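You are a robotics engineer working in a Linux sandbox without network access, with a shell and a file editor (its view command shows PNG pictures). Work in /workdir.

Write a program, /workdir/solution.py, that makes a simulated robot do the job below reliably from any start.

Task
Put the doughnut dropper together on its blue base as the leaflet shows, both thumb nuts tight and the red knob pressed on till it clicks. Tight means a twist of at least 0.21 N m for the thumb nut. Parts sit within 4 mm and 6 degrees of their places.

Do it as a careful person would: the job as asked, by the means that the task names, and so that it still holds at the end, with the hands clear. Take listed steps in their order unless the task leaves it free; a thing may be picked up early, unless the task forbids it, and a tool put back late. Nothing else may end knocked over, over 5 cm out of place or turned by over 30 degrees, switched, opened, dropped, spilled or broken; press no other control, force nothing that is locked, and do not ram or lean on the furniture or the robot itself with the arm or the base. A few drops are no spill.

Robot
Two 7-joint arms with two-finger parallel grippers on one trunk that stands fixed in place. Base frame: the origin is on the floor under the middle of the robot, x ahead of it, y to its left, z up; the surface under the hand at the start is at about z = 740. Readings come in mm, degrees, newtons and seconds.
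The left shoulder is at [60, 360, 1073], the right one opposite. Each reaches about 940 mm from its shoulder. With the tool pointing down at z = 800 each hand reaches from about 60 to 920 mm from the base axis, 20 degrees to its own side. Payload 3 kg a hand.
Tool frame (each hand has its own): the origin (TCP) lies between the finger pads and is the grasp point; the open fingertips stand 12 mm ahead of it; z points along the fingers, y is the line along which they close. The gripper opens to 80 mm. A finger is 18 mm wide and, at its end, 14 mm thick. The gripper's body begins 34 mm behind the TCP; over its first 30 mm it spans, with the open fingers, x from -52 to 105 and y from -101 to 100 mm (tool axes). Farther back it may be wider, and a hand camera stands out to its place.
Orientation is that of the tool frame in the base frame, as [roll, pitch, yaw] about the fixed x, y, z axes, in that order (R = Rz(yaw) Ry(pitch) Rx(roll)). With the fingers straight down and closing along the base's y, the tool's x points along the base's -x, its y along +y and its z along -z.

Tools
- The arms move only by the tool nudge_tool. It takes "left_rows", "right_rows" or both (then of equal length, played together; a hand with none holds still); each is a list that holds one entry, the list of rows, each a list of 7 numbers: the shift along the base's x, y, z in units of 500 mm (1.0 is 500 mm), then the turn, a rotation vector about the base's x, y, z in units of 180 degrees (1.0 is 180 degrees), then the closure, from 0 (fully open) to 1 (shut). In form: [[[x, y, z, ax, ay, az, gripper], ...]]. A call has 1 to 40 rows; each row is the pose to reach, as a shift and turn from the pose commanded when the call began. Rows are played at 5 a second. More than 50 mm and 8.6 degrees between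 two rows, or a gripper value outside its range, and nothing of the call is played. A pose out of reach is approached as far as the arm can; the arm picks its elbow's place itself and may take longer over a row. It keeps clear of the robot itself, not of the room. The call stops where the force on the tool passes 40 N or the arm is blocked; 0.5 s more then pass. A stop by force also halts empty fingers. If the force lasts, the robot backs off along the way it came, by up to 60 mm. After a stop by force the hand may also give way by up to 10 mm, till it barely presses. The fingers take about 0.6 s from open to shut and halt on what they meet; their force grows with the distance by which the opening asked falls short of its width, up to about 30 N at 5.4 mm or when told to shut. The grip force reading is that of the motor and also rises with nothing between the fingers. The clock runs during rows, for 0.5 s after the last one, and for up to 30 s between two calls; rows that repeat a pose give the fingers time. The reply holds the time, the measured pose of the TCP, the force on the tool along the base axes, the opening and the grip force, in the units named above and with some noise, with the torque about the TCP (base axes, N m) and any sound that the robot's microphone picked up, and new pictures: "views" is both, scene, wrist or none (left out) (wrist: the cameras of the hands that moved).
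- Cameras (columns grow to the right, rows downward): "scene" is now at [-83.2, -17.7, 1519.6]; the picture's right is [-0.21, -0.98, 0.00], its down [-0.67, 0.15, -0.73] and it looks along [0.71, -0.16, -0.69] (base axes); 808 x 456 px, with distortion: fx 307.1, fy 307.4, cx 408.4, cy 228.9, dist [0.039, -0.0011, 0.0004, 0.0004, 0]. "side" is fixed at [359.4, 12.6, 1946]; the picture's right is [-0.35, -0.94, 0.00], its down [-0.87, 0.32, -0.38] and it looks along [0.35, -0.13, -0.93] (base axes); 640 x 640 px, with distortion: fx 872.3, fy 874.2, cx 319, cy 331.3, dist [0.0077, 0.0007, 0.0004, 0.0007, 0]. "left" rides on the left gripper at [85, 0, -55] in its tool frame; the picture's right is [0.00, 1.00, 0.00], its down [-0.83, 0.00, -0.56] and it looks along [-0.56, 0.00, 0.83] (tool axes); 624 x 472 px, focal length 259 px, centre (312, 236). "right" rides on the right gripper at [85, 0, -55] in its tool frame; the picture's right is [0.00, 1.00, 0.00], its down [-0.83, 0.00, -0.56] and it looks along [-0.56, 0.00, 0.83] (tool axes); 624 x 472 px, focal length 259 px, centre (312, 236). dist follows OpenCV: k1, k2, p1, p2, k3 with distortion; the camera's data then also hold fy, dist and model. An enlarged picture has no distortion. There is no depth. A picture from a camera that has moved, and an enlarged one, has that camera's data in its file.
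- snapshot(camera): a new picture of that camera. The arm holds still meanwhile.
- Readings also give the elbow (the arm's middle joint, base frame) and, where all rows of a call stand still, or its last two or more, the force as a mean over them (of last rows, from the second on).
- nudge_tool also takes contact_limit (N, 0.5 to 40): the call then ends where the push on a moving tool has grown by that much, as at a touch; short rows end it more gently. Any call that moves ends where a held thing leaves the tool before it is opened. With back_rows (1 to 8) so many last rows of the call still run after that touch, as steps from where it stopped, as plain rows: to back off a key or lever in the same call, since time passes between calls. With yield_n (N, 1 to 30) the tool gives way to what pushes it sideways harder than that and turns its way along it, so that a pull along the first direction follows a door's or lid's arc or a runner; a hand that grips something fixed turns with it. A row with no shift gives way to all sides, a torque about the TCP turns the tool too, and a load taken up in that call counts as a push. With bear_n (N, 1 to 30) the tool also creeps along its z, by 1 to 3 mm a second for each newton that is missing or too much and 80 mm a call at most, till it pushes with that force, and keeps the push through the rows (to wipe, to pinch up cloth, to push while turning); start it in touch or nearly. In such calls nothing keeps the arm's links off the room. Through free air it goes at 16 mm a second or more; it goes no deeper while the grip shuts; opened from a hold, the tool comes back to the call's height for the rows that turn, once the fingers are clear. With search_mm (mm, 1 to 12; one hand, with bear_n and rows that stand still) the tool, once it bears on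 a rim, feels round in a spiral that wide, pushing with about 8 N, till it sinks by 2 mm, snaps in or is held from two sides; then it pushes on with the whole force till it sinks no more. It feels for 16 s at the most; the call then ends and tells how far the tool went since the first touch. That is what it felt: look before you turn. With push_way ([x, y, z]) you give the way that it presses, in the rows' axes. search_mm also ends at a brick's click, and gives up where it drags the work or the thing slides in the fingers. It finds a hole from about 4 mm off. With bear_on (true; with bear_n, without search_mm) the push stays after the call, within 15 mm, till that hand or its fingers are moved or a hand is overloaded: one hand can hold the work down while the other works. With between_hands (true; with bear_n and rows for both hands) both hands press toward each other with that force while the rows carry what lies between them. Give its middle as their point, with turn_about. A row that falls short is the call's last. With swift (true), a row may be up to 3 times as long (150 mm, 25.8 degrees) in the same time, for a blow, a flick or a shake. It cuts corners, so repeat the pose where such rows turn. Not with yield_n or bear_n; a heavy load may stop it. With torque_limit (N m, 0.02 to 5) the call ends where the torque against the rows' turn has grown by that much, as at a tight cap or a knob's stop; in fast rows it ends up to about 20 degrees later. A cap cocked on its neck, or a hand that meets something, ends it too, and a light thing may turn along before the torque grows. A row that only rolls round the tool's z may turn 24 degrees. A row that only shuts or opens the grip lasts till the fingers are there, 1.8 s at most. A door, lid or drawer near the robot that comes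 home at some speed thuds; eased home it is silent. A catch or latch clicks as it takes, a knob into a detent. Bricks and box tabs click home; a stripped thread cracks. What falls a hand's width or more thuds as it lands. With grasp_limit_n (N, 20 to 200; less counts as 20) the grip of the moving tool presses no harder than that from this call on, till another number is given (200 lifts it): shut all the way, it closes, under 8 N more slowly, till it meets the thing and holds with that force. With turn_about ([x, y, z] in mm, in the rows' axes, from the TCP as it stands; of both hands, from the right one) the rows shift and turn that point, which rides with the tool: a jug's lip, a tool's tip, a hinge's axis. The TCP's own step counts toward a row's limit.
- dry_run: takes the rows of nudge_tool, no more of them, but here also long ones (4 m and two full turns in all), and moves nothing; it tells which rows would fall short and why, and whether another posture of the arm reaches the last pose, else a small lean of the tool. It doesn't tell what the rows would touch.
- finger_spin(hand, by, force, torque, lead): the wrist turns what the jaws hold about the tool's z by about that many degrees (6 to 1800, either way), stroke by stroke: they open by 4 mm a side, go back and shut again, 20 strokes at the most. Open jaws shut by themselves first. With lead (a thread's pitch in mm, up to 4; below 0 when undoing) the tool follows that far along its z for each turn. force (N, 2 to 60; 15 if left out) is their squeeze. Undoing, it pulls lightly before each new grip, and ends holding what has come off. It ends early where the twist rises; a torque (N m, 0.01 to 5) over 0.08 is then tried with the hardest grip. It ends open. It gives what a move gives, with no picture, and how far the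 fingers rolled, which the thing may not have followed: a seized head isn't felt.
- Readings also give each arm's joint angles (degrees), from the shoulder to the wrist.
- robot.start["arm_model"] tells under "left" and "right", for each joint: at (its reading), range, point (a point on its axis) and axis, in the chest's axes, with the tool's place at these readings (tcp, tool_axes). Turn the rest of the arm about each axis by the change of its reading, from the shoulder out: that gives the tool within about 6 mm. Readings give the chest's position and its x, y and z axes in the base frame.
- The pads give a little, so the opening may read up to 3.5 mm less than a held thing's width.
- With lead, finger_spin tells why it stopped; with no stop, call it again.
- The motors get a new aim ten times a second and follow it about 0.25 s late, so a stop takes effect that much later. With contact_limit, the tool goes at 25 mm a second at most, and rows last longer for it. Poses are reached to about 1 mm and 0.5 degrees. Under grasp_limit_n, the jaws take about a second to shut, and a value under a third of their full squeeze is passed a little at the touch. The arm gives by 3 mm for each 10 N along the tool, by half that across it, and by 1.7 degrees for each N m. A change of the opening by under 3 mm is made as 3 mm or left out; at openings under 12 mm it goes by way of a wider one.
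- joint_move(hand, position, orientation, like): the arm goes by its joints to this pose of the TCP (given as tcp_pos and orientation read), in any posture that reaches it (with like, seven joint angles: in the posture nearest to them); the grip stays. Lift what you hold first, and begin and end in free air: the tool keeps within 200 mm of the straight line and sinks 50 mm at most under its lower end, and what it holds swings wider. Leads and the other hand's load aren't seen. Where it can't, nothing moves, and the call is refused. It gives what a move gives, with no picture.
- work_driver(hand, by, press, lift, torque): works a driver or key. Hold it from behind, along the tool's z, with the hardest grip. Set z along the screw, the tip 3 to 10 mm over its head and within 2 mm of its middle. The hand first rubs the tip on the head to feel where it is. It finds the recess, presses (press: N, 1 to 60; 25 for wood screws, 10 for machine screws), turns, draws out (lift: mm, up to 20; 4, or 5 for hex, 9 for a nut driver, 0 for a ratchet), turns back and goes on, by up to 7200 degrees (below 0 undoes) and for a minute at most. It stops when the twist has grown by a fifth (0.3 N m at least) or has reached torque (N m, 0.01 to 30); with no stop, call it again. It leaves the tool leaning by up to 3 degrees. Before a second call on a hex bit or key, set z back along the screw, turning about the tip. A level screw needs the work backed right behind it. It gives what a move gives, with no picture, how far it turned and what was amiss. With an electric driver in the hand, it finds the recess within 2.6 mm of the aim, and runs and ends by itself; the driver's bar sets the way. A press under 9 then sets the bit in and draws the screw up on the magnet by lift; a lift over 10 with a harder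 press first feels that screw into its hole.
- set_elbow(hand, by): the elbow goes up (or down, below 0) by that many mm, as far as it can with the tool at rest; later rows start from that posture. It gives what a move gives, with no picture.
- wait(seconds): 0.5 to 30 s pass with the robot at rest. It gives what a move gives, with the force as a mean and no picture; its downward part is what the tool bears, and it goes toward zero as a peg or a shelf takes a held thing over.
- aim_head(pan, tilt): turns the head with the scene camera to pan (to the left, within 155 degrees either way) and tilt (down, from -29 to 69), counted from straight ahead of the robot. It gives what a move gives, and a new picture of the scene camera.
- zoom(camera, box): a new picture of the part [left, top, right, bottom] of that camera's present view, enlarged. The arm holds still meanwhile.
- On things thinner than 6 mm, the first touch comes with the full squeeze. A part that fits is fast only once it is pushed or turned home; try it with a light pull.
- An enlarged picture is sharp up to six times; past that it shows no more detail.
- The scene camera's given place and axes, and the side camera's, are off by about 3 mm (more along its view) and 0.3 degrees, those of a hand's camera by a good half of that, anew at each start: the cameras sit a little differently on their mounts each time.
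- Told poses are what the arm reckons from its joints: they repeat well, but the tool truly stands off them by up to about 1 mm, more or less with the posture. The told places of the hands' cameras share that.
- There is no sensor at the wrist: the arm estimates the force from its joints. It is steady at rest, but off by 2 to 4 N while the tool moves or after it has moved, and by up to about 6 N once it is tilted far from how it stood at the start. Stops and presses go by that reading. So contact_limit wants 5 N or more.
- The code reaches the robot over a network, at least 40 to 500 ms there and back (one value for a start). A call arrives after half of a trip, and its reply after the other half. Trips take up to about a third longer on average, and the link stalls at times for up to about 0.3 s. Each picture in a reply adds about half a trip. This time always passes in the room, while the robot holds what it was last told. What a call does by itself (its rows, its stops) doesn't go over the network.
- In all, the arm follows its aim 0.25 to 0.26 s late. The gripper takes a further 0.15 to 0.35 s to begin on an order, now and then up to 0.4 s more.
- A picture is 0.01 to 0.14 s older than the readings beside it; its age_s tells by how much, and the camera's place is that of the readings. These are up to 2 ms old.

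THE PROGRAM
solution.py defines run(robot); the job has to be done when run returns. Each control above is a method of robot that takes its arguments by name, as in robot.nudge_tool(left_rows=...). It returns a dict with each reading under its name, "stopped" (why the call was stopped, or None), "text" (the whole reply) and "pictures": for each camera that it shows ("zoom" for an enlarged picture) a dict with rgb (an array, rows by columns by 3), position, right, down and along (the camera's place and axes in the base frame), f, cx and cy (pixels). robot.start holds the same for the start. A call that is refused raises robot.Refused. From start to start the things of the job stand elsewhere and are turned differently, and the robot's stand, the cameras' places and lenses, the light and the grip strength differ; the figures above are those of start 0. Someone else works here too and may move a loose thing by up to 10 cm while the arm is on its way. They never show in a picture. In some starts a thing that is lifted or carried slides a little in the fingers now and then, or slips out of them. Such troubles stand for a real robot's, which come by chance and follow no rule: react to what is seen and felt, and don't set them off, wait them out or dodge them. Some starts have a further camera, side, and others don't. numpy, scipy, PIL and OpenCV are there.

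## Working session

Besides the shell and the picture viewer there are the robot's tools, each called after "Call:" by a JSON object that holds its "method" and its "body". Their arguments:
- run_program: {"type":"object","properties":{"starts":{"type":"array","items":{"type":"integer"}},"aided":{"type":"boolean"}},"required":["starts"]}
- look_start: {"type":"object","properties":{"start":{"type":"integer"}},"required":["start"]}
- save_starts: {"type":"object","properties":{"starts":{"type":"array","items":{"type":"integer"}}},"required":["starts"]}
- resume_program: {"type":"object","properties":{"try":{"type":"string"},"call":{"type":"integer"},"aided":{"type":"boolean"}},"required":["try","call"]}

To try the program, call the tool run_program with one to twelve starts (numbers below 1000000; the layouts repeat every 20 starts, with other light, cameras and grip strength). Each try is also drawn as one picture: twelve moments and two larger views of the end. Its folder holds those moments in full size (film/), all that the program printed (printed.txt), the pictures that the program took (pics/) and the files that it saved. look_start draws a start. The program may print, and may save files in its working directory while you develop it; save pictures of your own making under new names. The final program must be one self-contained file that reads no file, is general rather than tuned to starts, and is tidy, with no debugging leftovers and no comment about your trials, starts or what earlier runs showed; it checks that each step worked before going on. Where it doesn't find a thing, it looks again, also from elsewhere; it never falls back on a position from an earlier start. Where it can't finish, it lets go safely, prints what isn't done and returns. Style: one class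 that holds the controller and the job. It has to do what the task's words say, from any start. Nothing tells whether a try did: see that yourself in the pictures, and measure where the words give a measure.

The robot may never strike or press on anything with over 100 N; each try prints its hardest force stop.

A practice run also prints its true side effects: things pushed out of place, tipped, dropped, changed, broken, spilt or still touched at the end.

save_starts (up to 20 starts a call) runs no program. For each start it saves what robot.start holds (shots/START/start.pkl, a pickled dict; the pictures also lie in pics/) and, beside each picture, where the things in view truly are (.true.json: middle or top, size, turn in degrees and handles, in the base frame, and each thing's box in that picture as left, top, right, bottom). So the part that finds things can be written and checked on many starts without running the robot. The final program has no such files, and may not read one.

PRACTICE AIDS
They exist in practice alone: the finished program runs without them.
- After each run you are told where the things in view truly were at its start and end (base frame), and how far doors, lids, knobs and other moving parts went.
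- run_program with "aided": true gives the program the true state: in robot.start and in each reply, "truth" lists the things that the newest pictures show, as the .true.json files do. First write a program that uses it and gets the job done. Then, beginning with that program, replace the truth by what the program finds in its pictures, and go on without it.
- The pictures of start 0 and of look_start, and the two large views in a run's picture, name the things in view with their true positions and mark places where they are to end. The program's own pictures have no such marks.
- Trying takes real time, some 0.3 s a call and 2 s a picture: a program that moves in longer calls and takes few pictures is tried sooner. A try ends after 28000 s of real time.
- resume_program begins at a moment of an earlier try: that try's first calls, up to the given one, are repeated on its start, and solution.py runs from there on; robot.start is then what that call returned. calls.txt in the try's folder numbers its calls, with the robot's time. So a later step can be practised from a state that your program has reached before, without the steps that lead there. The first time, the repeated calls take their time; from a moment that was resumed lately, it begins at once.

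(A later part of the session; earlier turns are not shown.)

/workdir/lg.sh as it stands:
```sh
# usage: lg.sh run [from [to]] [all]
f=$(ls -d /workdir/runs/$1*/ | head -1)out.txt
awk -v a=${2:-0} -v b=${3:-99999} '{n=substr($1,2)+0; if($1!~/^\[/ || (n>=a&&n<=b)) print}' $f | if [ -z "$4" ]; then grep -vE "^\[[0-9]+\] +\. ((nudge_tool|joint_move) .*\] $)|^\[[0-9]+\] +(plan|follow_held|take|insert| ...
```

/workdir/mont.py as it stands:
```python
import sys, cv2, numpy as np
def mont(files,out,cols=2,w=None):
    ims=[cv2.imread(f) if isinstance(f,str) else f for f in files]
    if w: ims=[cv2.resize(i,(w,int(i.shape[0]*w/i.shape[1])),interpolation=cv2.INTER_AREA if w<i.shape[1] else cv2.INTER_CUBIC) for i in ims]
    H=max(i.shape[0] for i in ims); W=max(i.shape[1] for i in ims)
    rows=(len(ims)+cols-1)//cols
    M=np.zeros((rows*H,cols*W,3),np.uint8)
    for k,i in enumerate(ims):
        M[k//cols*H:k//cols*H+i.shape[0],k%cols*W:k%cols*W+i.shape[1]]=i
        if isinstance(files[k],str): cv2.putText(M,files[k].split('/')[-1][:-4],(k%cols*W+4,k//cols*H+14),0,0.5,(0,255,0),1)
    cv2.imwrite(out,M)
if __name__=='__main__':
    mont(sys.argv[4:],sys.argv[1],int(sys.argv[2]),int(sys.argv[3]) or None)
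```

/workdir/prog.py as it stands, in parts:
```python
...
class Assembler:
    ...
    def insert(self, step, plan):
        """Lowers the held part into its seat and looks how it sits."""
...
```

Call:
{"method": "run_program", "body": {"starts": [230,231,232,233,234,235,236,237,238,239,240,241]}}

```text
start 230: the program ran to its end; ended at 1511 s after 504 calls; force stops 0; side effects: none; picture: runs/033_start230/film.png
truly, at the start (base frame, mm): dropper base middle [761.0, -125.0, 807.0], turned -89.0 degrees; drip pan middle [707.0, 164.0, 764.0], turned -89.0 degrees; bridge plate middle [706.0, -381.0, 770.0], turned -89.0 degrees; forming sleeve middle [798.0, -295.0, 774.0], turned -89.0 degrees; batter hopper middle [832.0, 131.0, 795.0], turned -89.0 degrees; dropper plunger middle [825.0, -449.0, 839.0], turned 1.0 degrees; spacer tube middle [749.0, 30.0, 787.0], turned -89.0 degrees; spacer tube middle [809.0, 30.0, 787.0], turned -89.0 degrees; plunger knob middle [799.0, -375.0, 766.0], turned -179.0 degrees; thumb nut middle [683.0, 74.0, 760.0], turned -179.0 degrees; thumb nut middle [684.0, 14.0, 760.0], turned -179.0 degrees; doughnut dropper board middle [821.0, -124.0, 762.0], turned -89.0 degrees
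truly, at the end (base frame, mm): dropper base middle [761.0, -126.0, 807.0], turned -89.0 degrees; drip pan middle [761.0, -126.0, 779.0], turned -116.0 degrees; bridge plate middle [761.0, -125.0, 841.0], turned -89.0 degrees; forming sleeve middle [761.0, -126.0, 834.0], turned -56.0 degrees; batter hopper middle [762.0, -127.0, 887.0], turned -56.0 degrees; dropper plunger middle [761.0, -126.0, 898.0], turned 91.0 degrees; spacer tube middle [762.0, -206.0, 802.0], turned -132.0 degrees; spacer tube middle [759.0, -45.0, 802.0], turned -149.0 degrees; plunger knob middle [761.0, -126.0, 989.0], turned -163.0 degrees; thumb nut middle [760.0, -46.0, 853.0], turned 156.0 degrees; thumb nut middle [762.0, -206.0, 853.0], turned 53.0 degrees
Trouble in the task to fit the thumb nut: it slipped out of the fingers.
Trouble in the task to fit the thumb nut: it isn't where it was.
Trouble in the task to fit the forming sleeve: it slipped out of the fingers.
The dropper is put together.

start 231: the program ran to its end; ended at 1192 s after 407 calls; force stops 0; side effects: none; picture: runs/033_start231/film.png
truly, at the start (base frame, mm): dropper base middle [749.0, -119.0, 807.0], turned -92.0 degrees; drip pan middle [708.0, 173.0, 764.0], turned -92.0 degrees; bridge plate middle [682.0, -372.0, 770.0], turned -92.0 degrees; forming sleeve middle [778.0, -290.0, 774.0], turned -92.0 degrees; batter hopper middle [832.0, 134.0, 795.0], turned -92.0 degrees; dropper plunger middle [798.0, -445.0, 839.0], turned -2.0 degrees; spacer tube middle [744.0, 37.0, 787.0], turned -92.0 degrees; spacer tube middle [804.0, 35.0, 787.0], turned -92.0 degrees; plunger knob middle [775.0, -370.0, 766.0], turned 178.0 degrees; thumb nut middle [680.0, 84.0, 760.0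], turned 178.0 degrees; thumb nut middle [678.0, 24.0, 760.0], turned 178.0 degrees
truly, at the end (base frame, mm): dropper base middle [748.0, -119.0, 807.0], turned -92.0 degrees; drip pan middle [748.0, -119.0, 779.0], turned -154.0 degrees; bridge plate middle [748.0, -118.0, 841.0], turned -91.0 degrees; forming sleeve middle [748.0, -119.0, 834.0], turned -120.0 degrees; batter hopper middle [748.0, -120.0, 887.0], turned -79.0 degrees; dropper plunger middle [748.0, -119.0, 898.0], turned 88.0 degrees; spacer tube middle [745.0, -199.0, 802.0], turned -109.0 degrees; spacer tube middle [751.0, -39.0, 802.0], turned -154.0 degrees; plunger knob middle [748.0, -119.0, 989.0], turned -148.0 degrees; thumb nut middle [750.0, -39.0, 853.0], turned 155.0 degrees; thumb nut middle [745.0, -199.0, 853.0], turned 92.0 degrees
truly, parts that move: pedal bin lid turns from 0 (shut) to 94 (open) degrees: -0 at the start, -0 to -0 on the way, -0 at the end
Trouble in the task to fit the thumb nut: it slipped out of the fingers.
The dropper is put together.

start 232: the program ran to its end; ended at 1142 s after 374 calls; force stops 0; side effects: none; picture: runs/033_start232/film.png
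truly, at the start (base frame, mm): dropper base middle [765.0, -124.0, 807.0], turned -91.0 degrees; drip pan middle [718.0, 167.0, 764.0], turned -91.0 degrees; bridge plate middle [704.0, -378.0, 770.0], turned -91.0 degrees; forming sleeve middle [798.0, -294.0, 774.0], turned -91.0 degrees; batter hopper middle [843.0, 130.0, 795.0], turned -91.0 degrees; dropper plunger middle [821.0, -450.0, 839.0], turned -1.0 degrees; spacer tube middle [757.0, 31.0, 787.0], turned -91.0 degrees; spacer tube middle [817.0, 30.0, 787.0], turned -91.0 degrees; plunger knob middle [797.0, -374.0, 766.0], turned 179.0 degrees; thumb nut middle [692.0, 77.0, 760.0], turned 179.0 degrees; thumb nut middle [692.0, 17.0, 760.0], turned 179.0 degrees; doughnut dropper board middle [825.0, -125.0, 762.0], turned -91.0 degrees
truly, at the end (base frame, mm): dropper base middle [764.0, -124.0, 807.0], turned -91.0 degrees; drip pan middle [763.0, -124.0, 779.0], turned -135.0 degrees; bridge plate middle [764.0, -124.0, 841.0], turned -91.0 degrees; forming sleeve middle [765.0, -124.0, 834.0], turned -47.0 degrees; batter hopper middle [765.0, -125.0, 887.0], turned -61.0 degrees; dropper plunger middle [766.0, -124.0, 898.0], turned 90.0 degrees; spacer tube middle [764.0, -204.0, 802.0], turned -122.0 degrees; spacer tube middle [765.0, -44.0, 802.0], turned -167.0 degrees; plunger knob middle [766.0, -124.0, 989.0], turned -151.0 degrees; thumb nut middle [765.0, -44.0, 853.0], turned 154.0 degrees; thumb nut middle [764.0, -204.0, 853.0], turned 95.0 degrees
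The dropper is put together.

start 233: the program ran to its end; ended at 1988 s after 589 calls; force stops 0; side effects: none; picture: runs/033_start233/film.png
truly, at the start (base frame, mm): dropper base middle [771.0, -122.0, 807.0], turned -90.0 degrees; drip pan middle [723.0, 169.0, 764.0], turned -90.0 degrees; bridge plate middle [712.0, -376.0, 770.0], turned -90.0 degrees; forming sleeve middle [806.0, -292.0, 774.0], turned -90.0 degrees; batter hopper middle [848.0, 133.0, 795.0], turned -90.0 degrees; dropper plunger middle [830.0, -447.0, 839.0], turned 0.0 degrees; spacer tube middle [762.0, 33.0, 787.0], turned -90.0 degrees; spacer tube middle [822.0, 33.0, 787.0], turned -90.0 degrees; plunger knob middle [805.0, -372.0, 766.0], turned 180.0 degrees; thumb nut middle [697.0, 79.0, 760.0], turned 180.0 degrees; thumb nut middle [697.0, 19.0, 760.0], turned 180.0 degrees
truly, at the end (base frame, mm): dropper base middle [771.0, -122.0, 807.0], turned -90.0 degrees; drip pan middle [771.0, -123.0, 779.0], turned -45.0 degrees; bridge plate middle [770.0, -122.0, 841.0], turned -91.0 degrees; forming sleeve middle [771.0, -122.0, 834.0], turned -129.0 degrees; batter hopper middle [771.0, -123.0, 887.0], turned -80.0 degrees; dropper plunger middle [772.0, -122.0, 898.0], turned 89.0 degrees; spacer tube middle [770.0, -202.0, 802.0], turned -129.0 degrees; spacer tube middle [771.0, -42.0, 802.0], turned -166.0 degrees; plunger knob middle [772.0, -122.0, 989.0], turned -150.0 degrees; thumb nut middle [771.0, -42.0, 853.0], turned 158.0 degrees; thumb nut middle [770.0, -202.0, 853.0], turned 96.0 degrees
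Trouble in the task to fit the drip pan: the fingers didn't close on it as they should.
Trouble in the task to fit the bridge plate: it slipped out of the fingers.
Trouble in the task to fit the forming sleeve: it slipped out of the fingers.
Trouble in the task to fit the plunger: it slipped out of the fingers.
The dropper is put together.

start 234: the program ran to its end; ended at 1105 s after 386 calls; force stops 0; side effects: none; picture: runs/033_start234/film.png
truly, at the start (base frame, mm): dropper base middle [746.0, -122.0, 807.0], turned -91.0 degrees; drip pan middle [702.0, 169.0, 764.0], turned -91.0 degrees; bridge plate middle [683.0, -375.0, 770.0], turned -91.0 degrees; forming sleeve middle [777.0, -292.0, 774.0], turned -91.0 degrees; batter hopper middle [826.0, 132.0, 795.0], turned -91.0 degrees; dropper plunger middle [799.0, -448.0, 839.0], turned -1.0 degrees; spacer tube middle [739.0, 34.0, 787.0], turned -91.0 degrees; spacer tube middle [799.0, 32.0, 787.0], turned -91.0 degrees; plunger knob middle [776.0, -372.0, 766.0], turned 179.0 degrees; thumb nut middle [675.0, 80.0, 760.0], turned 179.0 degrees; thumb nut middle [674.0, 20.0, 760.0], turned 179.0 degrees; doughnut dropper board middle [806.0, -123.0, 762.0], turned -91.0 degrees
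truly, at the end (base frame, mm): dropper base middle [745.0, -122.0, 807.0], turned -91.0 degrees; drip pan middle [745.0, -122.0, 779.0], turned -154.0 degrees; bridge plate middle [746.0, -122.0, 841.0], turned -91.0 degrees; forming sleeve middle [746.0, -122.0, 834.0], turned -48.0 degrees; batter hopper middle [746.0, -122.0, 887.0], turned -64.0 degrees; dropper plunger middle [747.0, -122.0, 898.0], turned 88.0 degrees; spacer tube middle [744.0, -202.0, 802.0], turned -108.0 degrees; spacer tube middle [748.0, -42.0, 802.0], turned -153.0 degrees; plunger knob middle [747.0, -122.0, 989.0], turned -153.0 degrees; thumb nut middle [747.0, -42.0, 853.0], turned 157.0 degrees; thumb nut middle [744.0, -202.0, 853.0], turned 97.0 degrees
truly, parts that move: pedal bin lid turns from 0 (shut) to 94 (open) degrees: -0 at the start, -0 to -0 on the way, -0 at the end
The dropper is put together.

start 235: the program ran to its end; ended at 1260 s after 394 calls; force stops 0; side effects: none; picture: runs/033_start235/film.png
truly, at the start (base frame, mm): dropper base middle [762.0, -127.0, 807.0], turned -91.0 degrees; drip pan middle [716.0, 163.0, 764.0], turned -91.0 degrees; bridge plate middle [701.0, -382.0, 770.0], turned -91.0 degrees; forming sleeve middle [795.0, -298.0, 774.0], turned -91.0 degrees; batter hopper middle [841.0, 127.0, 795.0], turned -91.0 degrees; dropper plunger middle [818.0, -453.0, 839.0], turned -1.0 degrees; spacer tube middle [754.0, 28.0, 787.0], turned -91.0 degrees; spacer tube middle [814.0, 27.0, 787.0], turned -91.0 degrees; plunger knob middle [794.0, -378.0, 766.0], turned 179.0 degrees; thumb nut middle [690.0, 74.0, 760.0], turned 179.0 degrees; thumb nut middle [689.0, 14.0, 760.0], turned 179.0 degrees
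truly, at the end (base frame, mm): dropper base middle [762.0, -127.0, 807.0], turned -91.0 degrees; drip pan middle [763.0, -127.0, 779.0], turned -121.0 degrees; bridge plate middle [762.0, -128.0, 841.0], turned -91.0 degrees; forming sleeve middle [763.0, -128.0, 834.0], turned -47.0 degrees; batter hopper middle [763.0, -129.0, 887.0], turned -62.0 degrees; dropper plunger middle [763.0, -128.0, 898.0], turned 89.0 degrees; spacer tube middle [761.0, -208.0, 802.0], turned -122.0 degrees; spacer tube middle [763.0, -47.0, 802.0], turned -151.0 degrees; plunger knob middle [763.0, -128.0, 989.0], turned -151.0 degrees; thumb nut middle [763.0, -47.0, 853.0], turned 156.0 degrees; thumb nut middle [761.0, -207.0, 853.0], turned 95.0 degrees
The dropper is put together.

start 236: the program ran to its end; ended at 1235 s after 421 calls; force stops 0; side effects: none; picture: runs/033_start236/film.png
truly, at the start (base frame, mm): dropper base middle [748.0, -121.0, 807.0], turned -89.0 degrees; drip pan middle [691.0, 168.0, 764.0], turned -89.0 degrees; bridge plate middle [697.0, -377.0, 770.0], turned -89.0 degrees; forming sleeve middle [788.0, -290.0, 774.0], turned -89.0 degrees; batter hopper middle [817.0, 136.0, 795.0], turned -89.0 degrees; dropper plunger middle [817.0, -444.0, 839.0], turned 1.0 degrees; spacer tube middle [734.0, 34.0, 787.0], turned -89.0 degrees; spacer tube middle [794.0, 36.0, 787.0], turned -89.0 degrees; plunger knob middle [790.0, -370.0, 766.0], turned -179.0 degrees; thumb nut middle [668.0, 77.0, 760.0], turned -179.0 degrees; thumb nut middle [670.0, 17.0, 760.0], turned -179.0 degrees; doughnut dropper board middle [808.0, -119.0, 762.0], turned -89.0 degrees
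truly, at the end (base frame, mm): dropper base middle [748.0, -121.0, 807.0], turned -88.0 degrees; drip pan middle [748.0, -121.0, 779.0], turned -117.0 degrees; bridge plate middle [748.0, -121.0, 841.0], turned -89.0 degrees; forming sleeve middle [748.0, -121.0, 834.0], turned -42.0 degrees; batter hopper middle [748.0, -121.0, 887.0], turned -58.0 degrees; dropper plunger middle [748.0, -122.0, 898.0], turned 92.0 degrees; spacer tube middle [750.0, -201.0, 802.0], turned -102.0 degrees; spacer tube middle [745.0, -41.0, 802.0], turned -157.0 degrees; plunger knob middle [748.0, -122.0, 989.0], turned -163.0 degrees; thumb nut middle [746.0, -41.0, 853.0], turned 160.0 degrees; thumb nut middle [750.0, -201.0, 853.0], turned 103.0 degrees
Trouble in the task to find the parts: the hand doesn't see the base where the head did.
The dropper is put together.

start 237: the program ran to its end; ended at 1232 s after 417 calls; force stops 0; side effects: none; picture: runs/033_start237/film.png
truly, at the start (base frame, mm): dropper base middle [766.0, -122.0, 807.0], turned -91.0 degrees; drip pan middle [720.0, 168.0, 764.0], turned -91.0 degrees; bridge plate middle [706.0, -377.0, 770.0], turned -91.0 degrees; forming sleeve middle [800.0, -293.0, 774.0], turned -91.0 degrees; batter hopper middle [844.0, 132.0, 795.0], turned -91.0 degrees; dropper plunger middle [823.0, -448.0, 839.0], turned -1.0 degrees; spacer tube middle [758.0, 33.0, 787.0], turned -91.0 degrees; spacer tube middle [818.0, 32.0, 787.0], turned -91.0 degrees; plunger knob middle [799.0, -373.0, 766.0], turned 179.0 degrees; thumb nut middle [694.0, 78.0, 760.0], turned 179.0 degrees; thumb nut middle [693.0, 18.0, 760.0], turned 179.0 degrees
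truly, at the end (base frame, mm): dropper base middle [765.0, -122.0, 807.0], turned -91.0 degrees; drip pan middle [766.0, -123.0, 779.0], turned -71.0 degrees; bridge plate middle [766.0, -122.0, 841.0], turned -91.0 degrees; forming sleeve middle [767.0, -123.0, 834.0], turned -121.0 degrees; batter hopper middle [766.0, -123.0, 887.0], turned -61.0 degrees; dropper plunger middle [767.0, -123.0, 898.0], turned 90.0 degrees; spacer tube middle [765.0, -203.0, 802.0], turned -122.0 degrees; spacer tube middle [767.0, -42.0, 802.0], turned -167.0 degrees; plunger knob middle [767.0, -123.0, 989.0], turned -165.0 degrees; thumb nut middle [766.0, -42.0, 853.0], turned 157.0 degrees; thumb nut middle [765.0, -202.0, 853.0], turned 97.0 degrees
Trouble in the task to fit the drip pan: it isn't where it was.
The dropper is put together.

start 238: the program ran to its end; ended at 1176 s after 386 calls; force stops 0; side effects: none; picture: runs/033_start238/film.png
truly, at the start (base frame, mm): dropper base middle [770.0, -118.0, 807.0], turned -90.0 degrees; drip pan middle [720.0, 172.0, 764.0], turned -90.0 degrees; bridge plate middle [712.0, -373.0, 770.0], turned -90.0 degrees; forming sleeve middle [805.0, -288.0, 774.0], turned -90.0 degrees; batter hopper middle [845.0, 137.0, 795.0], turned -90.0 degrees; dropper plunger middle [830.0, -443.0, 839.0], turned 0.0 degrees; spacer tube middle [760.0, 37.0, 787.0], turned -90.0 degrees; spacer tube middle [820.0, 37.0, 787.0], turned -90.0 degrees; plunger knob middle [805.0, -368.0, 766.0], turned -180.0 degrees; thumb nut middle [695.0, 82.0, 760.0], turned -180.0 degrees; thumb nut middle [695.0, 22.0, 760.0], turned -180.0 degrees; doughnut dropper board middle [830.0, -118.0, 762.0], turned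 -90.0 degrees
truly, at the end (base frame, mm): dropper base middle [770.0, -118.0, 807.0], turned -90.0 degrees; drip pan middle [770.0, -118.0, 779.0], turned -135.0 degrees; bridge plate middle [769.0, -118.0, 841.0], turned -90.0 degrees; forming sleeve middle [770.0, -117.0, 834.0], turned -46.0 degrees; batter hopper middle [770.0, -118.0, 887.0], turned -59.0 degrees; dropper plunger middle [771.0, -117.0, 898.0], turned 90.0 degrees; spacer tube middle [769.0, -198.0, 802.0], turned -129.0 degrees; spacer tube middle [770.0, -37.0, 802.0], turned -150.0 degrees; plunger knob middle [771.0, -117.0, 989.0], turned -149.0 degrees; thumb nut middle [770.0, -38.0, 853.0], turned 153.0 degrees; thumb nut middle [770.0, -198.0, 853.0], turned 99.0 degrees
The dropper is put together.

start 239: the program ran to its end; ended at 1232 s after 423 calls; force stops 0; side effects: none; picture: runs/033_start239/film.png
truly, at the start (base frame, mm): dropper base middle [770.0, -118.0, 807.0], turned -90.0 degrees; drip pan middle [720.0, 172.0, 764.0], turned -90.0 degrees; bridge plate middle [712.0, -373.0, 770.0], turned -90.0 degrees; forming sleeve middle [805.0, -288.0, 774.0], turned -90.0 degrees; batter hopper middle [845.0, 137.0, 795.0], turned -90.0 degrees; dropper plunger middle [830.0, -443.0, 839.0], turned 0.0 degrees; spacer tube middle [760.0, 37.0, 787.0], turned -90.0 degrees; spacer tube middle [820.0, 37.0, 787.0], turned -90.0 degrees; plunger knob middle [805.0, -368.0, 766.0], turned 180.0 degrees; thumb nut middle [695.0, 82.0, 760.0], turned -180.0 degrees; thumb nut middle [695.0, 22.0, 760.0], turned -180.0 degrees
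truly, at the end (base frame, mm): dropper base middle [769.0, -118.0, 807.0], turned -90.0 degrees; drip pan middle [769.0, -117.0, 779.0], turned -134.0 degrees; bridge plate middle [769.0, -119.0, 841.0], turned -90.0 degrees; forming sleeve middle [768.0, -119.0, 834.0], turned -49.0 degrees; batter hopper middle [769.0, -119.0, 887.0], turned -60.0 degrees; dropper plunger middle [769.0, -119.0, 898.0], turned 90.0 degrees; spacer tube middle [769.0, -199.0, 802.0], turned -121.0 degrees; spacer tube middle [769.0, -39.0, 802.0], turned -136.0 degrees; plunger knob middle [769.0, -119.0, 989.0], turned -148.0 degrees; thumb nut middle [769.0, -38.0, 853.0], turned 159.0 degrees; thumb nut middle [769.0, -198.0, 853.0], turned 97.0 degrees
Trouble in the task to fit the bridge plate: it slipped out of the fingers.
The dropper is put together.

start 240: the program ran to its end; ended at 1605 s after 472 calls; force stops 0; side effects: none; picture: runs/033_start240/film.png
truly, at the start (base frame, mm): dropper base middle [746.0, -129.0, 807.0], turned -89.0 degrees; drip pan middle [693.0, 160.0, 764.0], turned -89.0 degrees; bridge plate middle [691.0, -385.0, 770.0], turned -89.0 degrees; forming sleeve middle [783.0, -299.0, 774.0], turned -89.0 degrees; batter hopper middle [818.0, 126.0, 795.0], turned -89.0 degrees; dropper plunger middle [810.0, -454.0, 839.0], turned 1.0 degrees; spacer tube middle [734.0, 25.0, 787.0], turned -89.0 degrees; spacer tube middle [794.0, 26.0, 787.0], turned -89.0 degrees; plunger knob middle [784.0, -379.0, 766.0], turned -179.0 degrees; thumb nut middle [669.0, 70.0, 760.0], turned -179.0 degrees; thumb nut middle [670.0, 10.0, 760.0], turned -179.0 degrees
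truly, at the end (base frame, mm): dropper base middle [746.0, -129.0, 807.0], turned -89.0 degrees; drip pan middle [745.0, -129.0, 779.0], turned -146.0 degrees; bridge plate middle [745.0, -128.0, 841.0], turned -89.0 degrees; forming sleeve middle [745.0, -128.0, 834.0], turned -44.0 degrees; batter hopper middle [745.0, -129.0, 887.0], turned -49.0 degrees; dropper plunger middle [746.0, -129.0, 898.0], turned 91.0 degrees; spacer tube middle [746.0, -209.0, 802.0], turned -103.0 degrees; spacer tube middle [744.0, -49.0, 802.0], turned -149.0 degrees; plunger knob middle [746.0, -129.0, 989.0], turned -162.0 degrees; thumb nut middle [745.0, -49.0, 853.0], turned 160.0 degrees; thumb nut middle [747.0, -209.0, 853.0], turned -170.0 degrees
Trouble in the task to fit the batter hopper: it slipped out of the fingers.
The dropper is put together.

start 241: the program ran to its end; ended at 1178 s after 414 calls; force stops 0; side effects: none; picture: runs/033_start241/film.png
truly, at the start (base frame, mm): dropper base middle [762.0, -128.0, 807.0], turned -89.0 degrees; drip pan middle [709.0, 162.0, 764.0], turned -89.0 degrees; bridge plate middle [706.0, -383.0, 770.0], turned -89.0 degrees; forming sleeve middle [798.0, -298.0, 774.0], turned -89.0 degrees; batter hopper middle [834.0, 128.0, 795.0], turned -89.0 degrees; dropper plunger middle [824.0, -452.0, 839.0], turned 1.0 degrees; spacer tube middle [750.0, 27.0, 787.0], turned -89.0 degrees; spacer tube middle [810.0, 28.0, 787.0], turned -89.0 degrees; plunger knob middle [799.0, -378.0, 766.0], turned -179.0 degrees; thumb nut middle [685.0, 71.0, 760.0], turned -179.0 degrees; thumb nut middle [685.0, 11.0, 760.0], turned -179.0 degrees
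truly, at the end (base frame, mm): dropper base middle [761.0, -128.0, 807.0], turned -89.0 degrees; drip pan middle [761.0, -128.0, 779.0], turned -118.0 degrees; bridge plate middle [761.0, -129.0, 841.0], turned -89.0 degrees; forming sleeve middle [762.0, -128.0, 834.0], turned -135.0 degrees; batter hopper middle [763.0, -128.0, 887.0], turned -59.0 degrees; dropper plunger middle [761.0, -128.0, 898.0], turned 91.0 degrees; spacer tube middle [762.0, -208.0, 802.0], turned -135.0 degrees; spacer tube middle [760.0, -48.0, 802.0], turned -134.0 degrees; plunger knob middle [761.0, -128.0, 989.0], turned -164.0 degrees; thumb nut middle [760.0, -48.0, 853.0], turned 156.0 degrees; thumb nut middle [762.0, -208.0, 853.0], turned -168.0 degrees
Trouble in the task to fit the bridge plate: it slipped out of the fingers.
The dropper is put together.
```

```bash
cd /workdir; cp solution.py tmp/solution_v33_ok.py; rm -rf tmp/src_v33; cp -r src tmp/src_v33; head -42 runs/033_start236/calls.txt | cut -c1-170; cat callpics.py
```

```text
1 1.0 s nudge_tool
2 1.1 s zoom
3 1.3 s zoom
4 2.5 s nudge_tool
5 2.6 s zoom
6 2.8 s zoom
7 5.4 s nudge_tool
8 8.6 s joint_move
9 11.3 s nudge_tool
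10 14.4 s joint_move
11 14.5 s zoom
12 19.7 s zoom
13 36.6 s joint_move
14 40.0 s nudge_tool
15 40.1 s zoom
16 43.6 s nudge_tool
17 44.7 s joint_move
18 47.5 s nudge_tool
19 49.1 s nudge_tool
20 49.2 s zoom
21 52.2 s nudge_tool
22 54.6 s nudge_tool
23 57.3 s nudge_tool
24 58.9 s nudge_tool
25 62.1 s joint_move
26 63.1 s nudge_tool
27 63.3 s zoom
28 63.5 s zoom
29 64.7 s nudge_tool
30 64.8 s zoom
31 65.0 s zoom
32 65.3 s zoom
33 71.3 s zoom
34 75.2 s joint_move
35 78.5 s nudge_tool
36 78.7 s zoom
37 82.2 s nudge_tool
38 83.2 s joint_move
39 86.0 s nudge_tool
40 88.6 s nudge_tool
41 88.8 s zoom
42 94.8 s nudge_tool
"""callpics.py RUN from to -> tmp/a.png of the zoom pictures between these calls"""
import sys,glob,cv2
from mont import mont
def pics(run):
    d=glob.glob(f'runs/{run}*')[0]
    calls=[int(l.split()[0]) for l in open(d+'/calls.txt') if 'zoom' in l]
    return dict(zip(calls,sorted(glob.glob(d+'/pics/*zoom.png'))))
if __name__=='__main__':
    P=pics(sys.argv[1]); ims=[]
    for n,f in P.items():
        if int(sys.argv[2])<=n<=int(sys.argv[3]):
            im=cv2.imread(f); cv2.putText(im,str(n),(4,22),0,.8,(0,255,0),2); ims.append(im)
    mont(ims,sys.argv[4] if len(sys.argv)>4 else 'tmp/a.png',3,480)
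```

```bash
cd /workdir && sed -n 17,60p runs/033_start233/calls.txt | cut -c1-200; ls runs/033_start233 runs/033_start233/pics | head -40
```

```text
17 47.1 s joint_move
18 50.0 s nudge_tool
19 52.7 s nudge_tool
20 53.0 s zoom
21 59.4 s nudge_tool
22 62.2 s nudge_tool
23 63.2 s joint_move
24 66.4 s nudge_tool
25 69.3 s nudge_tool
26 70.7 s nudge_tool
27 70.9 s zoom
28 75.2 s nudge_tool
29 77.9 s nudge_tool
30 79.3 s nudge_tool
31 80.3 s joint_move
32 83.3 s nudge_tool
33 86.0 s nudge_tool
34 87.6 s nudge_tool
35 88.6 s nudge_tool
36 90.5 s nudge_tool
37 92.1 s nudge_tool
38 93.7 s nudge_tool
39 95.0 s nudge_tool
40 96.4 s nudge_tool
41 98.8 s nudge_tool
42 101.8 s nudge_tool
43 104.7 s nudge_tool
44 106.1 s nudge_tool
45 109.3 s joint_move
46 109.6 s zoom
47 113.9 s joint_move
48 116.8 s nudge_tool
49 119.6 s nudge_tool
50 120.7 s nudge_tool
51 121.0 s zoom
52 124.2 s nudge_tool
53 126.9 s nudge_tool
54 128.1 s nudge_tool
55 129.1 s joint_move
56 134.6 s nudge_tool
57 134.8 s zoom
58 157.1 s nudge_tool
59 160.3 s joint_move
60 160.6 s zoom
runs/033_start233:
calls.txt
film
film.png
pics
printed.txt
solution.py

runs/033_start233/pics:
000_left.json
000_left.png
000_right.json
000_right.png
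000_scene.json
000_scene.png
000_side.json
000_side.png
002_zoom.json
002_zoom.png
003_zoom.json
003_zoom.png
005_zoom.json
005_zoom.png
006_zoom.json
006_zoom.png
013_zoom.json
013_zoom.png
014_zoom.json
014_zoom.png
019_zoom.json
019_zoom.png
026_zoom.json
026_zoom.png
035_zoom.json
035_zoom.png
060_zoom.json
060_zoom.png
067_zoom.json
067_zoom.png
074_zoom.json
```

```bash
cd /workdir && python3 callpics.py 033_start236 11 41 tmp/a.png; python3 callpics.py 033_start233 20 75 tmp/b.png
```

```text
(no output)
```

View /workdir/tmp/a.png

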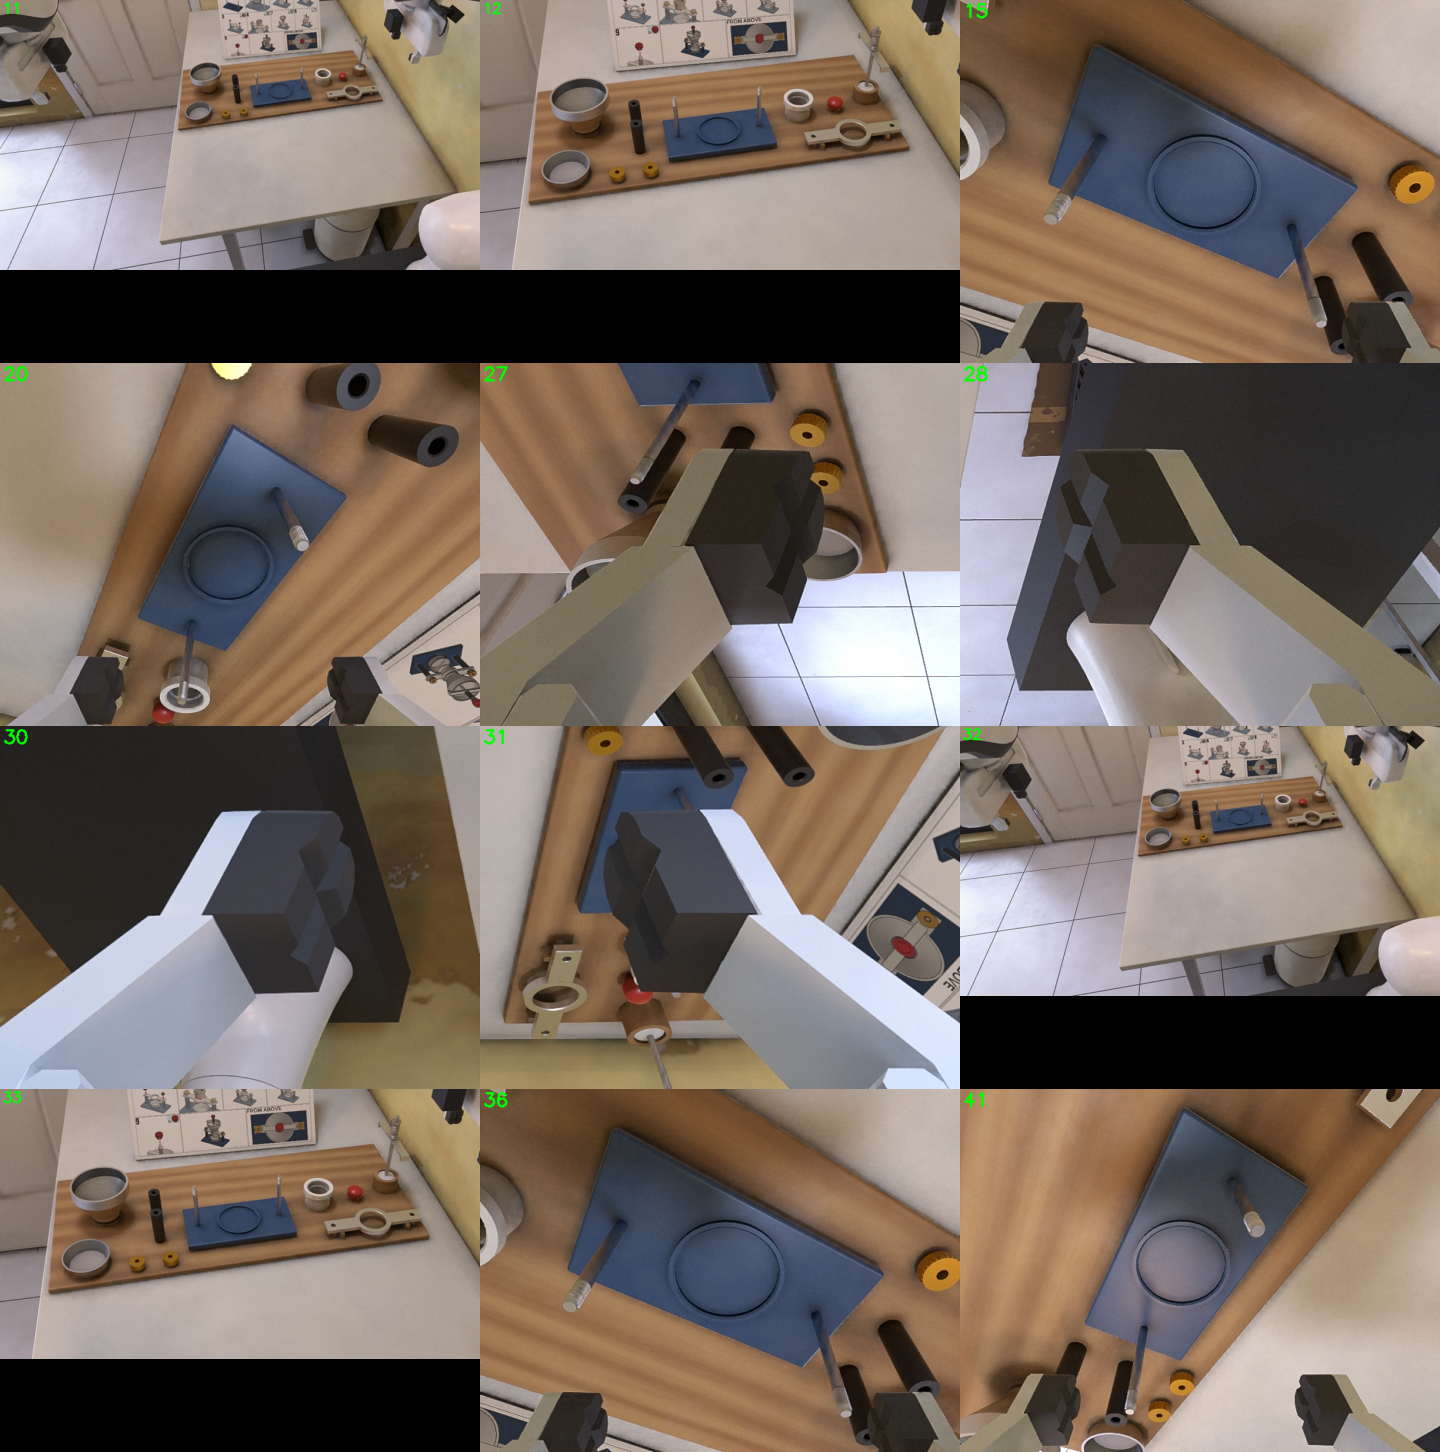

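View /workdir/tmp/b.png

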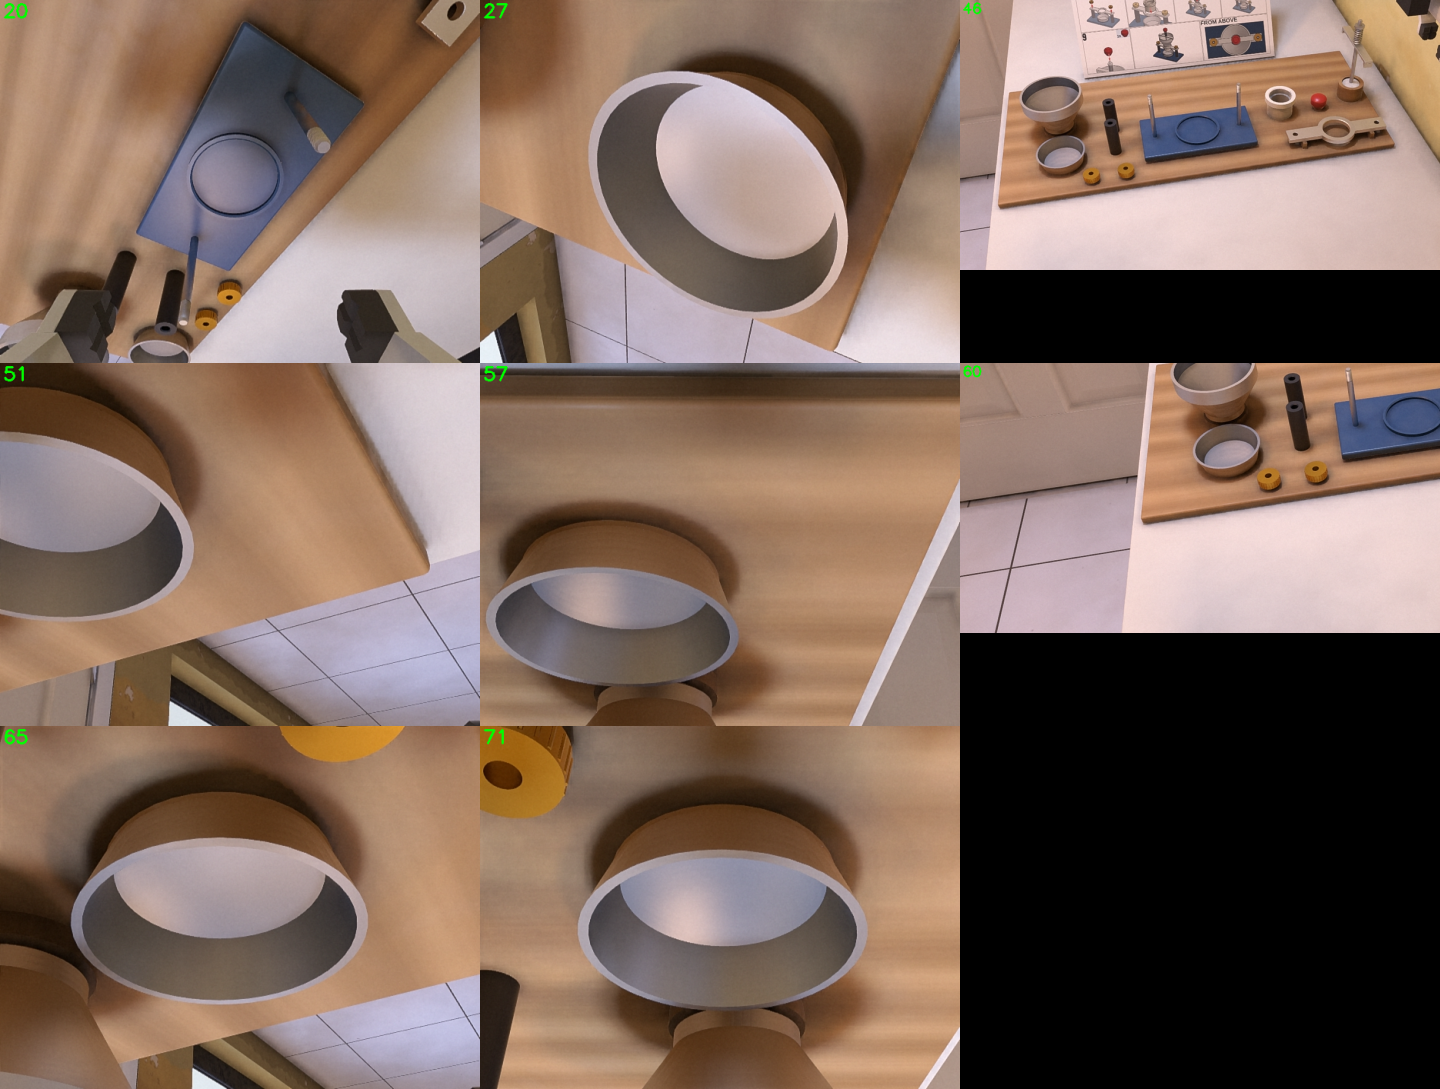

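```bash
cd /workdir && cat > solution.py <<'EOF'
import sys; sys.path.insert(0,'/workdir')
import devrun
def run(robot): devrun.run(robot,upto=1)
EOF
```

```text
(no output)
```

Call:
{"method": "run_program", "body": {"starts": [236], "aided": true}}

```text
start 236: the program ran to its end; ended at 75 s after 39 calls; force stops 0; side effects: none; picture: runs/034_start236/film.png
truly, at the start (base frame, mm): dropper base middle [748.0, -121.0, 807.0], turned -89.0 degrees; drip pan middle [691.0, 168.0, 764.0], turned -89.0 degrees; bridge plate middle [697.0, -377.0, 770.0], turned -89.0 degrees; forming sleeve middle [788.0, -290.0, 774.0], turned -89.0 degrees; batter hopper middle [817.0, 136.0, 795.0], turned -89.0 degrees; dropper plunger middle [817.0, -444.0, 839.0], turned 1.0 degrees; spacer tube middle [734.0, 34.0, 787.0], turned -89.0 degrees; spacer tube middle [794.0, 36.0, 787.0], turned -89.0 degrees; plunger knob middle [790.0, -370.0, 766.0], turned -179.0 degrees; thumb nut middle [668.0, 77.0, 760.0], turned -179.0 degrees; thumb nut middle [670.0, 17.0, 760.0], turned -179.0 degrees; doughnut dropper board middle [808.0, -119.0, 762.0], turned -89.0 degrees
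truly, at the end (base frame, mm): dropper base middle [748.0, -121.0, 807.0], turned -89.0 degrees; drip pan middle [691.0, 168.0, 764.0], turned -89.0 degrees; bridge plate middle [697.0, -377.0, 770.0], turned -89.0 degrees; forming sleeve middle [788.0, -290.0, 774.0], turned -89.0 degrees; batter hopper middle [817.0, 136.0, 795.0], turned -89.0 degrees; dropper plunger middle [817.0, -444.0, 839.0], turned 1.0 degrees; spacer tube middle [734.0, 34.0, 787.0], turned -89.0 degrees; spacer tube middle [794.0, 36.0, 787.0], turned -89.0 degrees; plunger knob middle [790.0, -370.0, 766.0], turned -179.0 degrees; thumb nut middle [668.0, 77.0, 760.0], turned -179.0 degrees; thumb nut middle [670.0, 17.0, 760.0], turned -179.0 degrees; doughnut dropper board middle [808.0, -119.0, 762.0], turned -89.0 degrees; leaflet middle [1108.0, -135.0, 873.0], turned -91.0 degrees
Trouble in the task to find the parts: the hand doesn't see the base where the head did.
The dropper is put together.
```

```bash
cd /workdir && cp tmp/solution_v33_ok.py solution.py; bash lg.sh 034 | cut -c1-150; python3 mont.py tmp/a.png 2 620 $(ls runs/034_start236/dbg/0{15,19,20}.jpg 2>/dev/null)
```

```text
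[0] prepare (real 0s)
[0] calibrate right (real 0s)
[3] fit pads [2, 3] sup 0.7 [551.6 -271. 1048.2] tilt 179.9 d [0.4 2.8 -3.8] 
[3] -> [0.37, -2.77, -3.85]
[3] calibrate left (real 4s)
[6] fit pads [5, 6] sup 1.0 [555.2 196.8 1037.4] tilt 180.0 d [0.4 0.8 -0.2] 
[6] -> [0.35, -0.84, -0.21]
[11] fit base [11] sup 0.84 [742.5 -116.8 805.8] tilt 0.0 d err [-5.5 4.2 -1.2] ttilt 0
[11] fit board [11] sup 0.55 [806.9 -117.7 742.1] tilt 0.0 d 
[12] fit bridge plate [12] sup 0.92 [695.4 -373.4 766.2] tilt 0.0 d err [-1.6 3.6 -3.8] ttilt 0
[12] fit plunger [12] sup 0.65 [816.2 -439.6 835.4] tilt 0.0 d err [-0.8 4.4 -3.6] ttilt 0
[12] fit batter hopper [12] sup 0.78 [811.4 139.4 791.3] tilt 0.0 d err [-5.6 3.4 -3.7] ttilt 0
[12] fit drip pan [12] sup 0.91 [686.9 170.6 759.6] tilt 0.0 d err [-4.1 2.6 -4.4] ttilt 0
[12] fit spacer tube [12] sup 0.93 [730.4 36.7 783.1] tilt 0.0 d err [-3.6 2.7 -3.9] ttilt 0
[12] fit spacer tube [12] sup 0.75 [789.1 38.9 783.1] tilt 0.0 d err [-4.9 2.9 -3.9] ttilt 0
[12] fit forming sleeve [12] sup 0.87 [785.9 -285.9 769.7] tilt 0.0 d err [-2.1 4.1 -4.3] ttilt 0
[12] fit knob [12] sup 0.77 [787.5 -365.9 762.1] tilt 0.0 d err [-2.5 4.1 -3.9] ttilt 0
[12] fit thumb nut [12] sup 0.98 [664.2 79.9 756. ] tilt 0.0 d err [-3.8 2.9 -4. ] ttilt 0
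[12] fit thumb nut [12] sup 0.99 [666.2 20.1 756. ] tilt 0.0 d err [-3.8 3.1 -4. ] ttilt 0
[12] measure_base (real 38s)
[20] fit base [15, 20] sup 0.41 [749.7 -124.4 810.2] tilt 0.0 d [-0.3 -0. -0.6] err [1.7 -3.4 3.2] ttilt 0
[20] fit base [15, 20] sup 0.43 [750.1 -122.7 809.6] tilt 0.0 d [0.1 -0.9 -1.2] err [2.1 -1.7 2.6] ttilt 0
[20] fit base [15, 20] sup 0.36 [749.6 -124.9 809.7] tilt 0.0 d [-0.4 -0.6 -1.2] err [1.6 -3.9 2.7] ttilt 0
[20] fit base [15, 20] sup 0.42 [750.2 -122.2 809.1] tilt 0.0 d [0.3 -0.4 0.7] err [2.2 -1.2 2.1] ttilt 0
[20] fit base [15, 20] sup 0.34 [752.2 -124.7 808.6] tilt 0.0 d [-0.3 -0.3 0.3] err [4.2 -3.7 1.6] ttilt 0
[20] fit base [15, 20] sup 0.44 [750.1 -123.2 809.6] tilt 0.0 d [-0. -0.5 -0.1] err [2.1 -2.2 2.6] ttilt 0
[20] fit base [15] sup 0.41 [750.2 -123.2 809.4] tilt 0.0 d [0.1 -0. -0.2] err [2.2 -2.2 2.4] ttilt 0
[20] fit base [20] sup 0.48 [749.9 -123.1 809.6] tilt 0.0 d [-0.2 0.1 0. ] err [1.9 -2.1 2.6] ttilt 0
[20] TROUBLE the hand doesn't see the base where the head did
[20] free_hands (real 72s)
[25] prepare (real 87s)
[25] calibrate right (real 87s)
[28] fit pads [27, 28] sup 1.0 [442.1 -355.8 1135.4] tilt 179.8 d [2.3 3.6 -2.7] 
[28] -> [3.97, -0.49, -6.62]
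[28] calibrate left (real 91s)
[31] fit pads [30, 31] sup 1.0 [439.9 359.7 1138.3] tilt 179.9 d [0. -0. -0.] 
[31] -> [0.34, -0.84, -0.25]
[32] fit base [32] sup 0.85 [741.9 -116.9 806. ] tilt 0.0 d [-0.5 -0.1 0.2] err [-6.1 4.1 -1. ] ttilt 0
[32] fit board [32] sup 0.55 [806.7 -117.8 742.3] tilt 0.0 d [-0.2 -0.1 0.2] 
[33] measure_base (real 106s)
[39] fit base [36, 39] sup 0.89 [749.7 -121. 810.8] tilt 0.0 d [0.3 0.9 -0.3] err [1.7 0. 3.8] ttilt 0
[39] fit base [36, 39] sup 0.88 [749.7 -121. 810.8] tilt 0.0 d [0.3 0.9 -0.2] err [1.7 0. 3.8] ttilt 0
[39] fit base [36, 39] sup 0.89 [749.7 -121. 810.7] tilt 0.0 d [0.3 0.9 2.2] err [1.7 -0. 3.7] ttilt 0
[39] fit base [36, 39] sup 0.88 [749.6 -121. 810.8] tilt 0.0 d [0.2 -1.5 2.3] err [1.6 0. 3.8] ttilt 0
[39] fit base [36, 39] sup 0.43 [749.6 -121.5 808.3] tilt 0.0 d [0.1 0.4 -0.2] err [1.6 -0.5 1.3] ttilt 0
[39] fit base [36, 39] sup 0.88 [749.7 -121. 810.8] tilt 0.0 d [-0. 0. 0.] err [1.7 0. 3.8] ttilt 0
[39] fit base [36] sup 0.89 [749.7 -121.1 810.6] tilt 0.0 d [0. -0.2 -0.1] err [1.7 -0.1 3.6] ttilt 0
[39] fit base [39] sup 0.94 [749.6 -120.7 810.7] tilt 0.0 d [-0.1 0.2 -0. ] err [1.6 0.3 3.7] ttilt 0
[39] END real 125
```

```bash
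cd /workdir && grep -h -A1 "fit pads" runs/0[23]*/out.txt | grep -v "^--" | sed -E 's/ +/ /g; s/\[ /[/g' | paste - - | sed -E 's/.*sup ([0-9.]+).* d (\[[^]]*\]).*-> (.*)/\1 \2 \3/' | sort -u | awk '{print}' > tmp/pads.txt; wc -l tmp/pads.txt; head -12 tmp/pads.txt; python3 - <<'EOF'
import re,numpy as np
R=[[float(x) for x in re.findall(r'-?\d+\.?\d*',l)] for l in open('/workdir/tmp/pads.txt')]
R=np.array([r for r in R if len(r)==7]); print(R[:,4:].std(0),R[:,4:].mean(0),abs(R[:,4:]).max(0))
EOF
grep -n "def calibrate" -A16 src/e_job.py
```

```text
66 tmp/pads.txt
0.7 [0.4 2.8 -3.8] [0.37, -2.77, -3.85]
0.97 [-1. 0.9 0. ] [-1.06, -0.87, -0.01]
0.97 [-1.1 0.9 0. ] [-1.07, -0.87, -0.01]
0.99 [-0.8 0.5 0.5] [-0.85, -0.54, 0.52]
0.99 [-1.1 1. -0.9] [-1.14, -0.95, -0.87]
0.99 [1. -0.1 -1.6] [1.02, 0.1, -1.66]
1.0 [-0.1 -0.5 0.3] [-0.12, 0.47, 0.29]
1.0 [-0.2 -1.7 -0.5] [-0.23, 1.65, -0.49]
1.0 [-0.2 1. -2.1] [-0.21, -1.01, -2.09]
1.0 [-0.3 0.2 2.1] [-0.28, -0.19, 2.05]
1.0 [-0.4 0.3 0.4] [-0.42, -0.29, 0.39]
1.0 [-0.5 -0.4 0.5] [-0.54, 0.45, 0.5]
[1.57719469 1.08133778 1.9017199 ] [-0.04469697 -0.12681818 -0.23909091] [4.98 2.77 6.62]
144:    def calibrate(self, hand):
145-        """Finds how the camera sits on the hand, from where it sees the finger pads."""
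146-        self.set_fingers(hand, 80)
147-        pads = thing(pad_edges(self.opening(hand)), self.tool(hand))
148-        dots = pads.shape.dots
149-        views = [self.picture(hand, carry(pads.pose, box_around(dots[dots[:, 1] * side > 0], 8))) for side in (-1, 1)]
150-        for view in views:
151-            view.blockers = []
152-        axes, eye = pads.pose[:3, :3], views[0].camera[:3, 3]
153-        poses = track(pads, views, [], lattice(*[spread(5.6, 0.7)] * 3) @ axes.T, 0.7)
154-        pose, support = best_fit(pads, poses, views, [], [1.5] * 3 + [0.12] * 3, reach=1, axes=axes, pivot=eye)
155-        if support < SEEN:
156-            raise RuntimeError(f"the {hand} camera doesn't show its finger pads clearly")
157-        self.mounts[hand] = np.linalg.inv(pose) @ pads.pose @ self.mounts[hand]
158-
159-    # ---- getting about
160-
```

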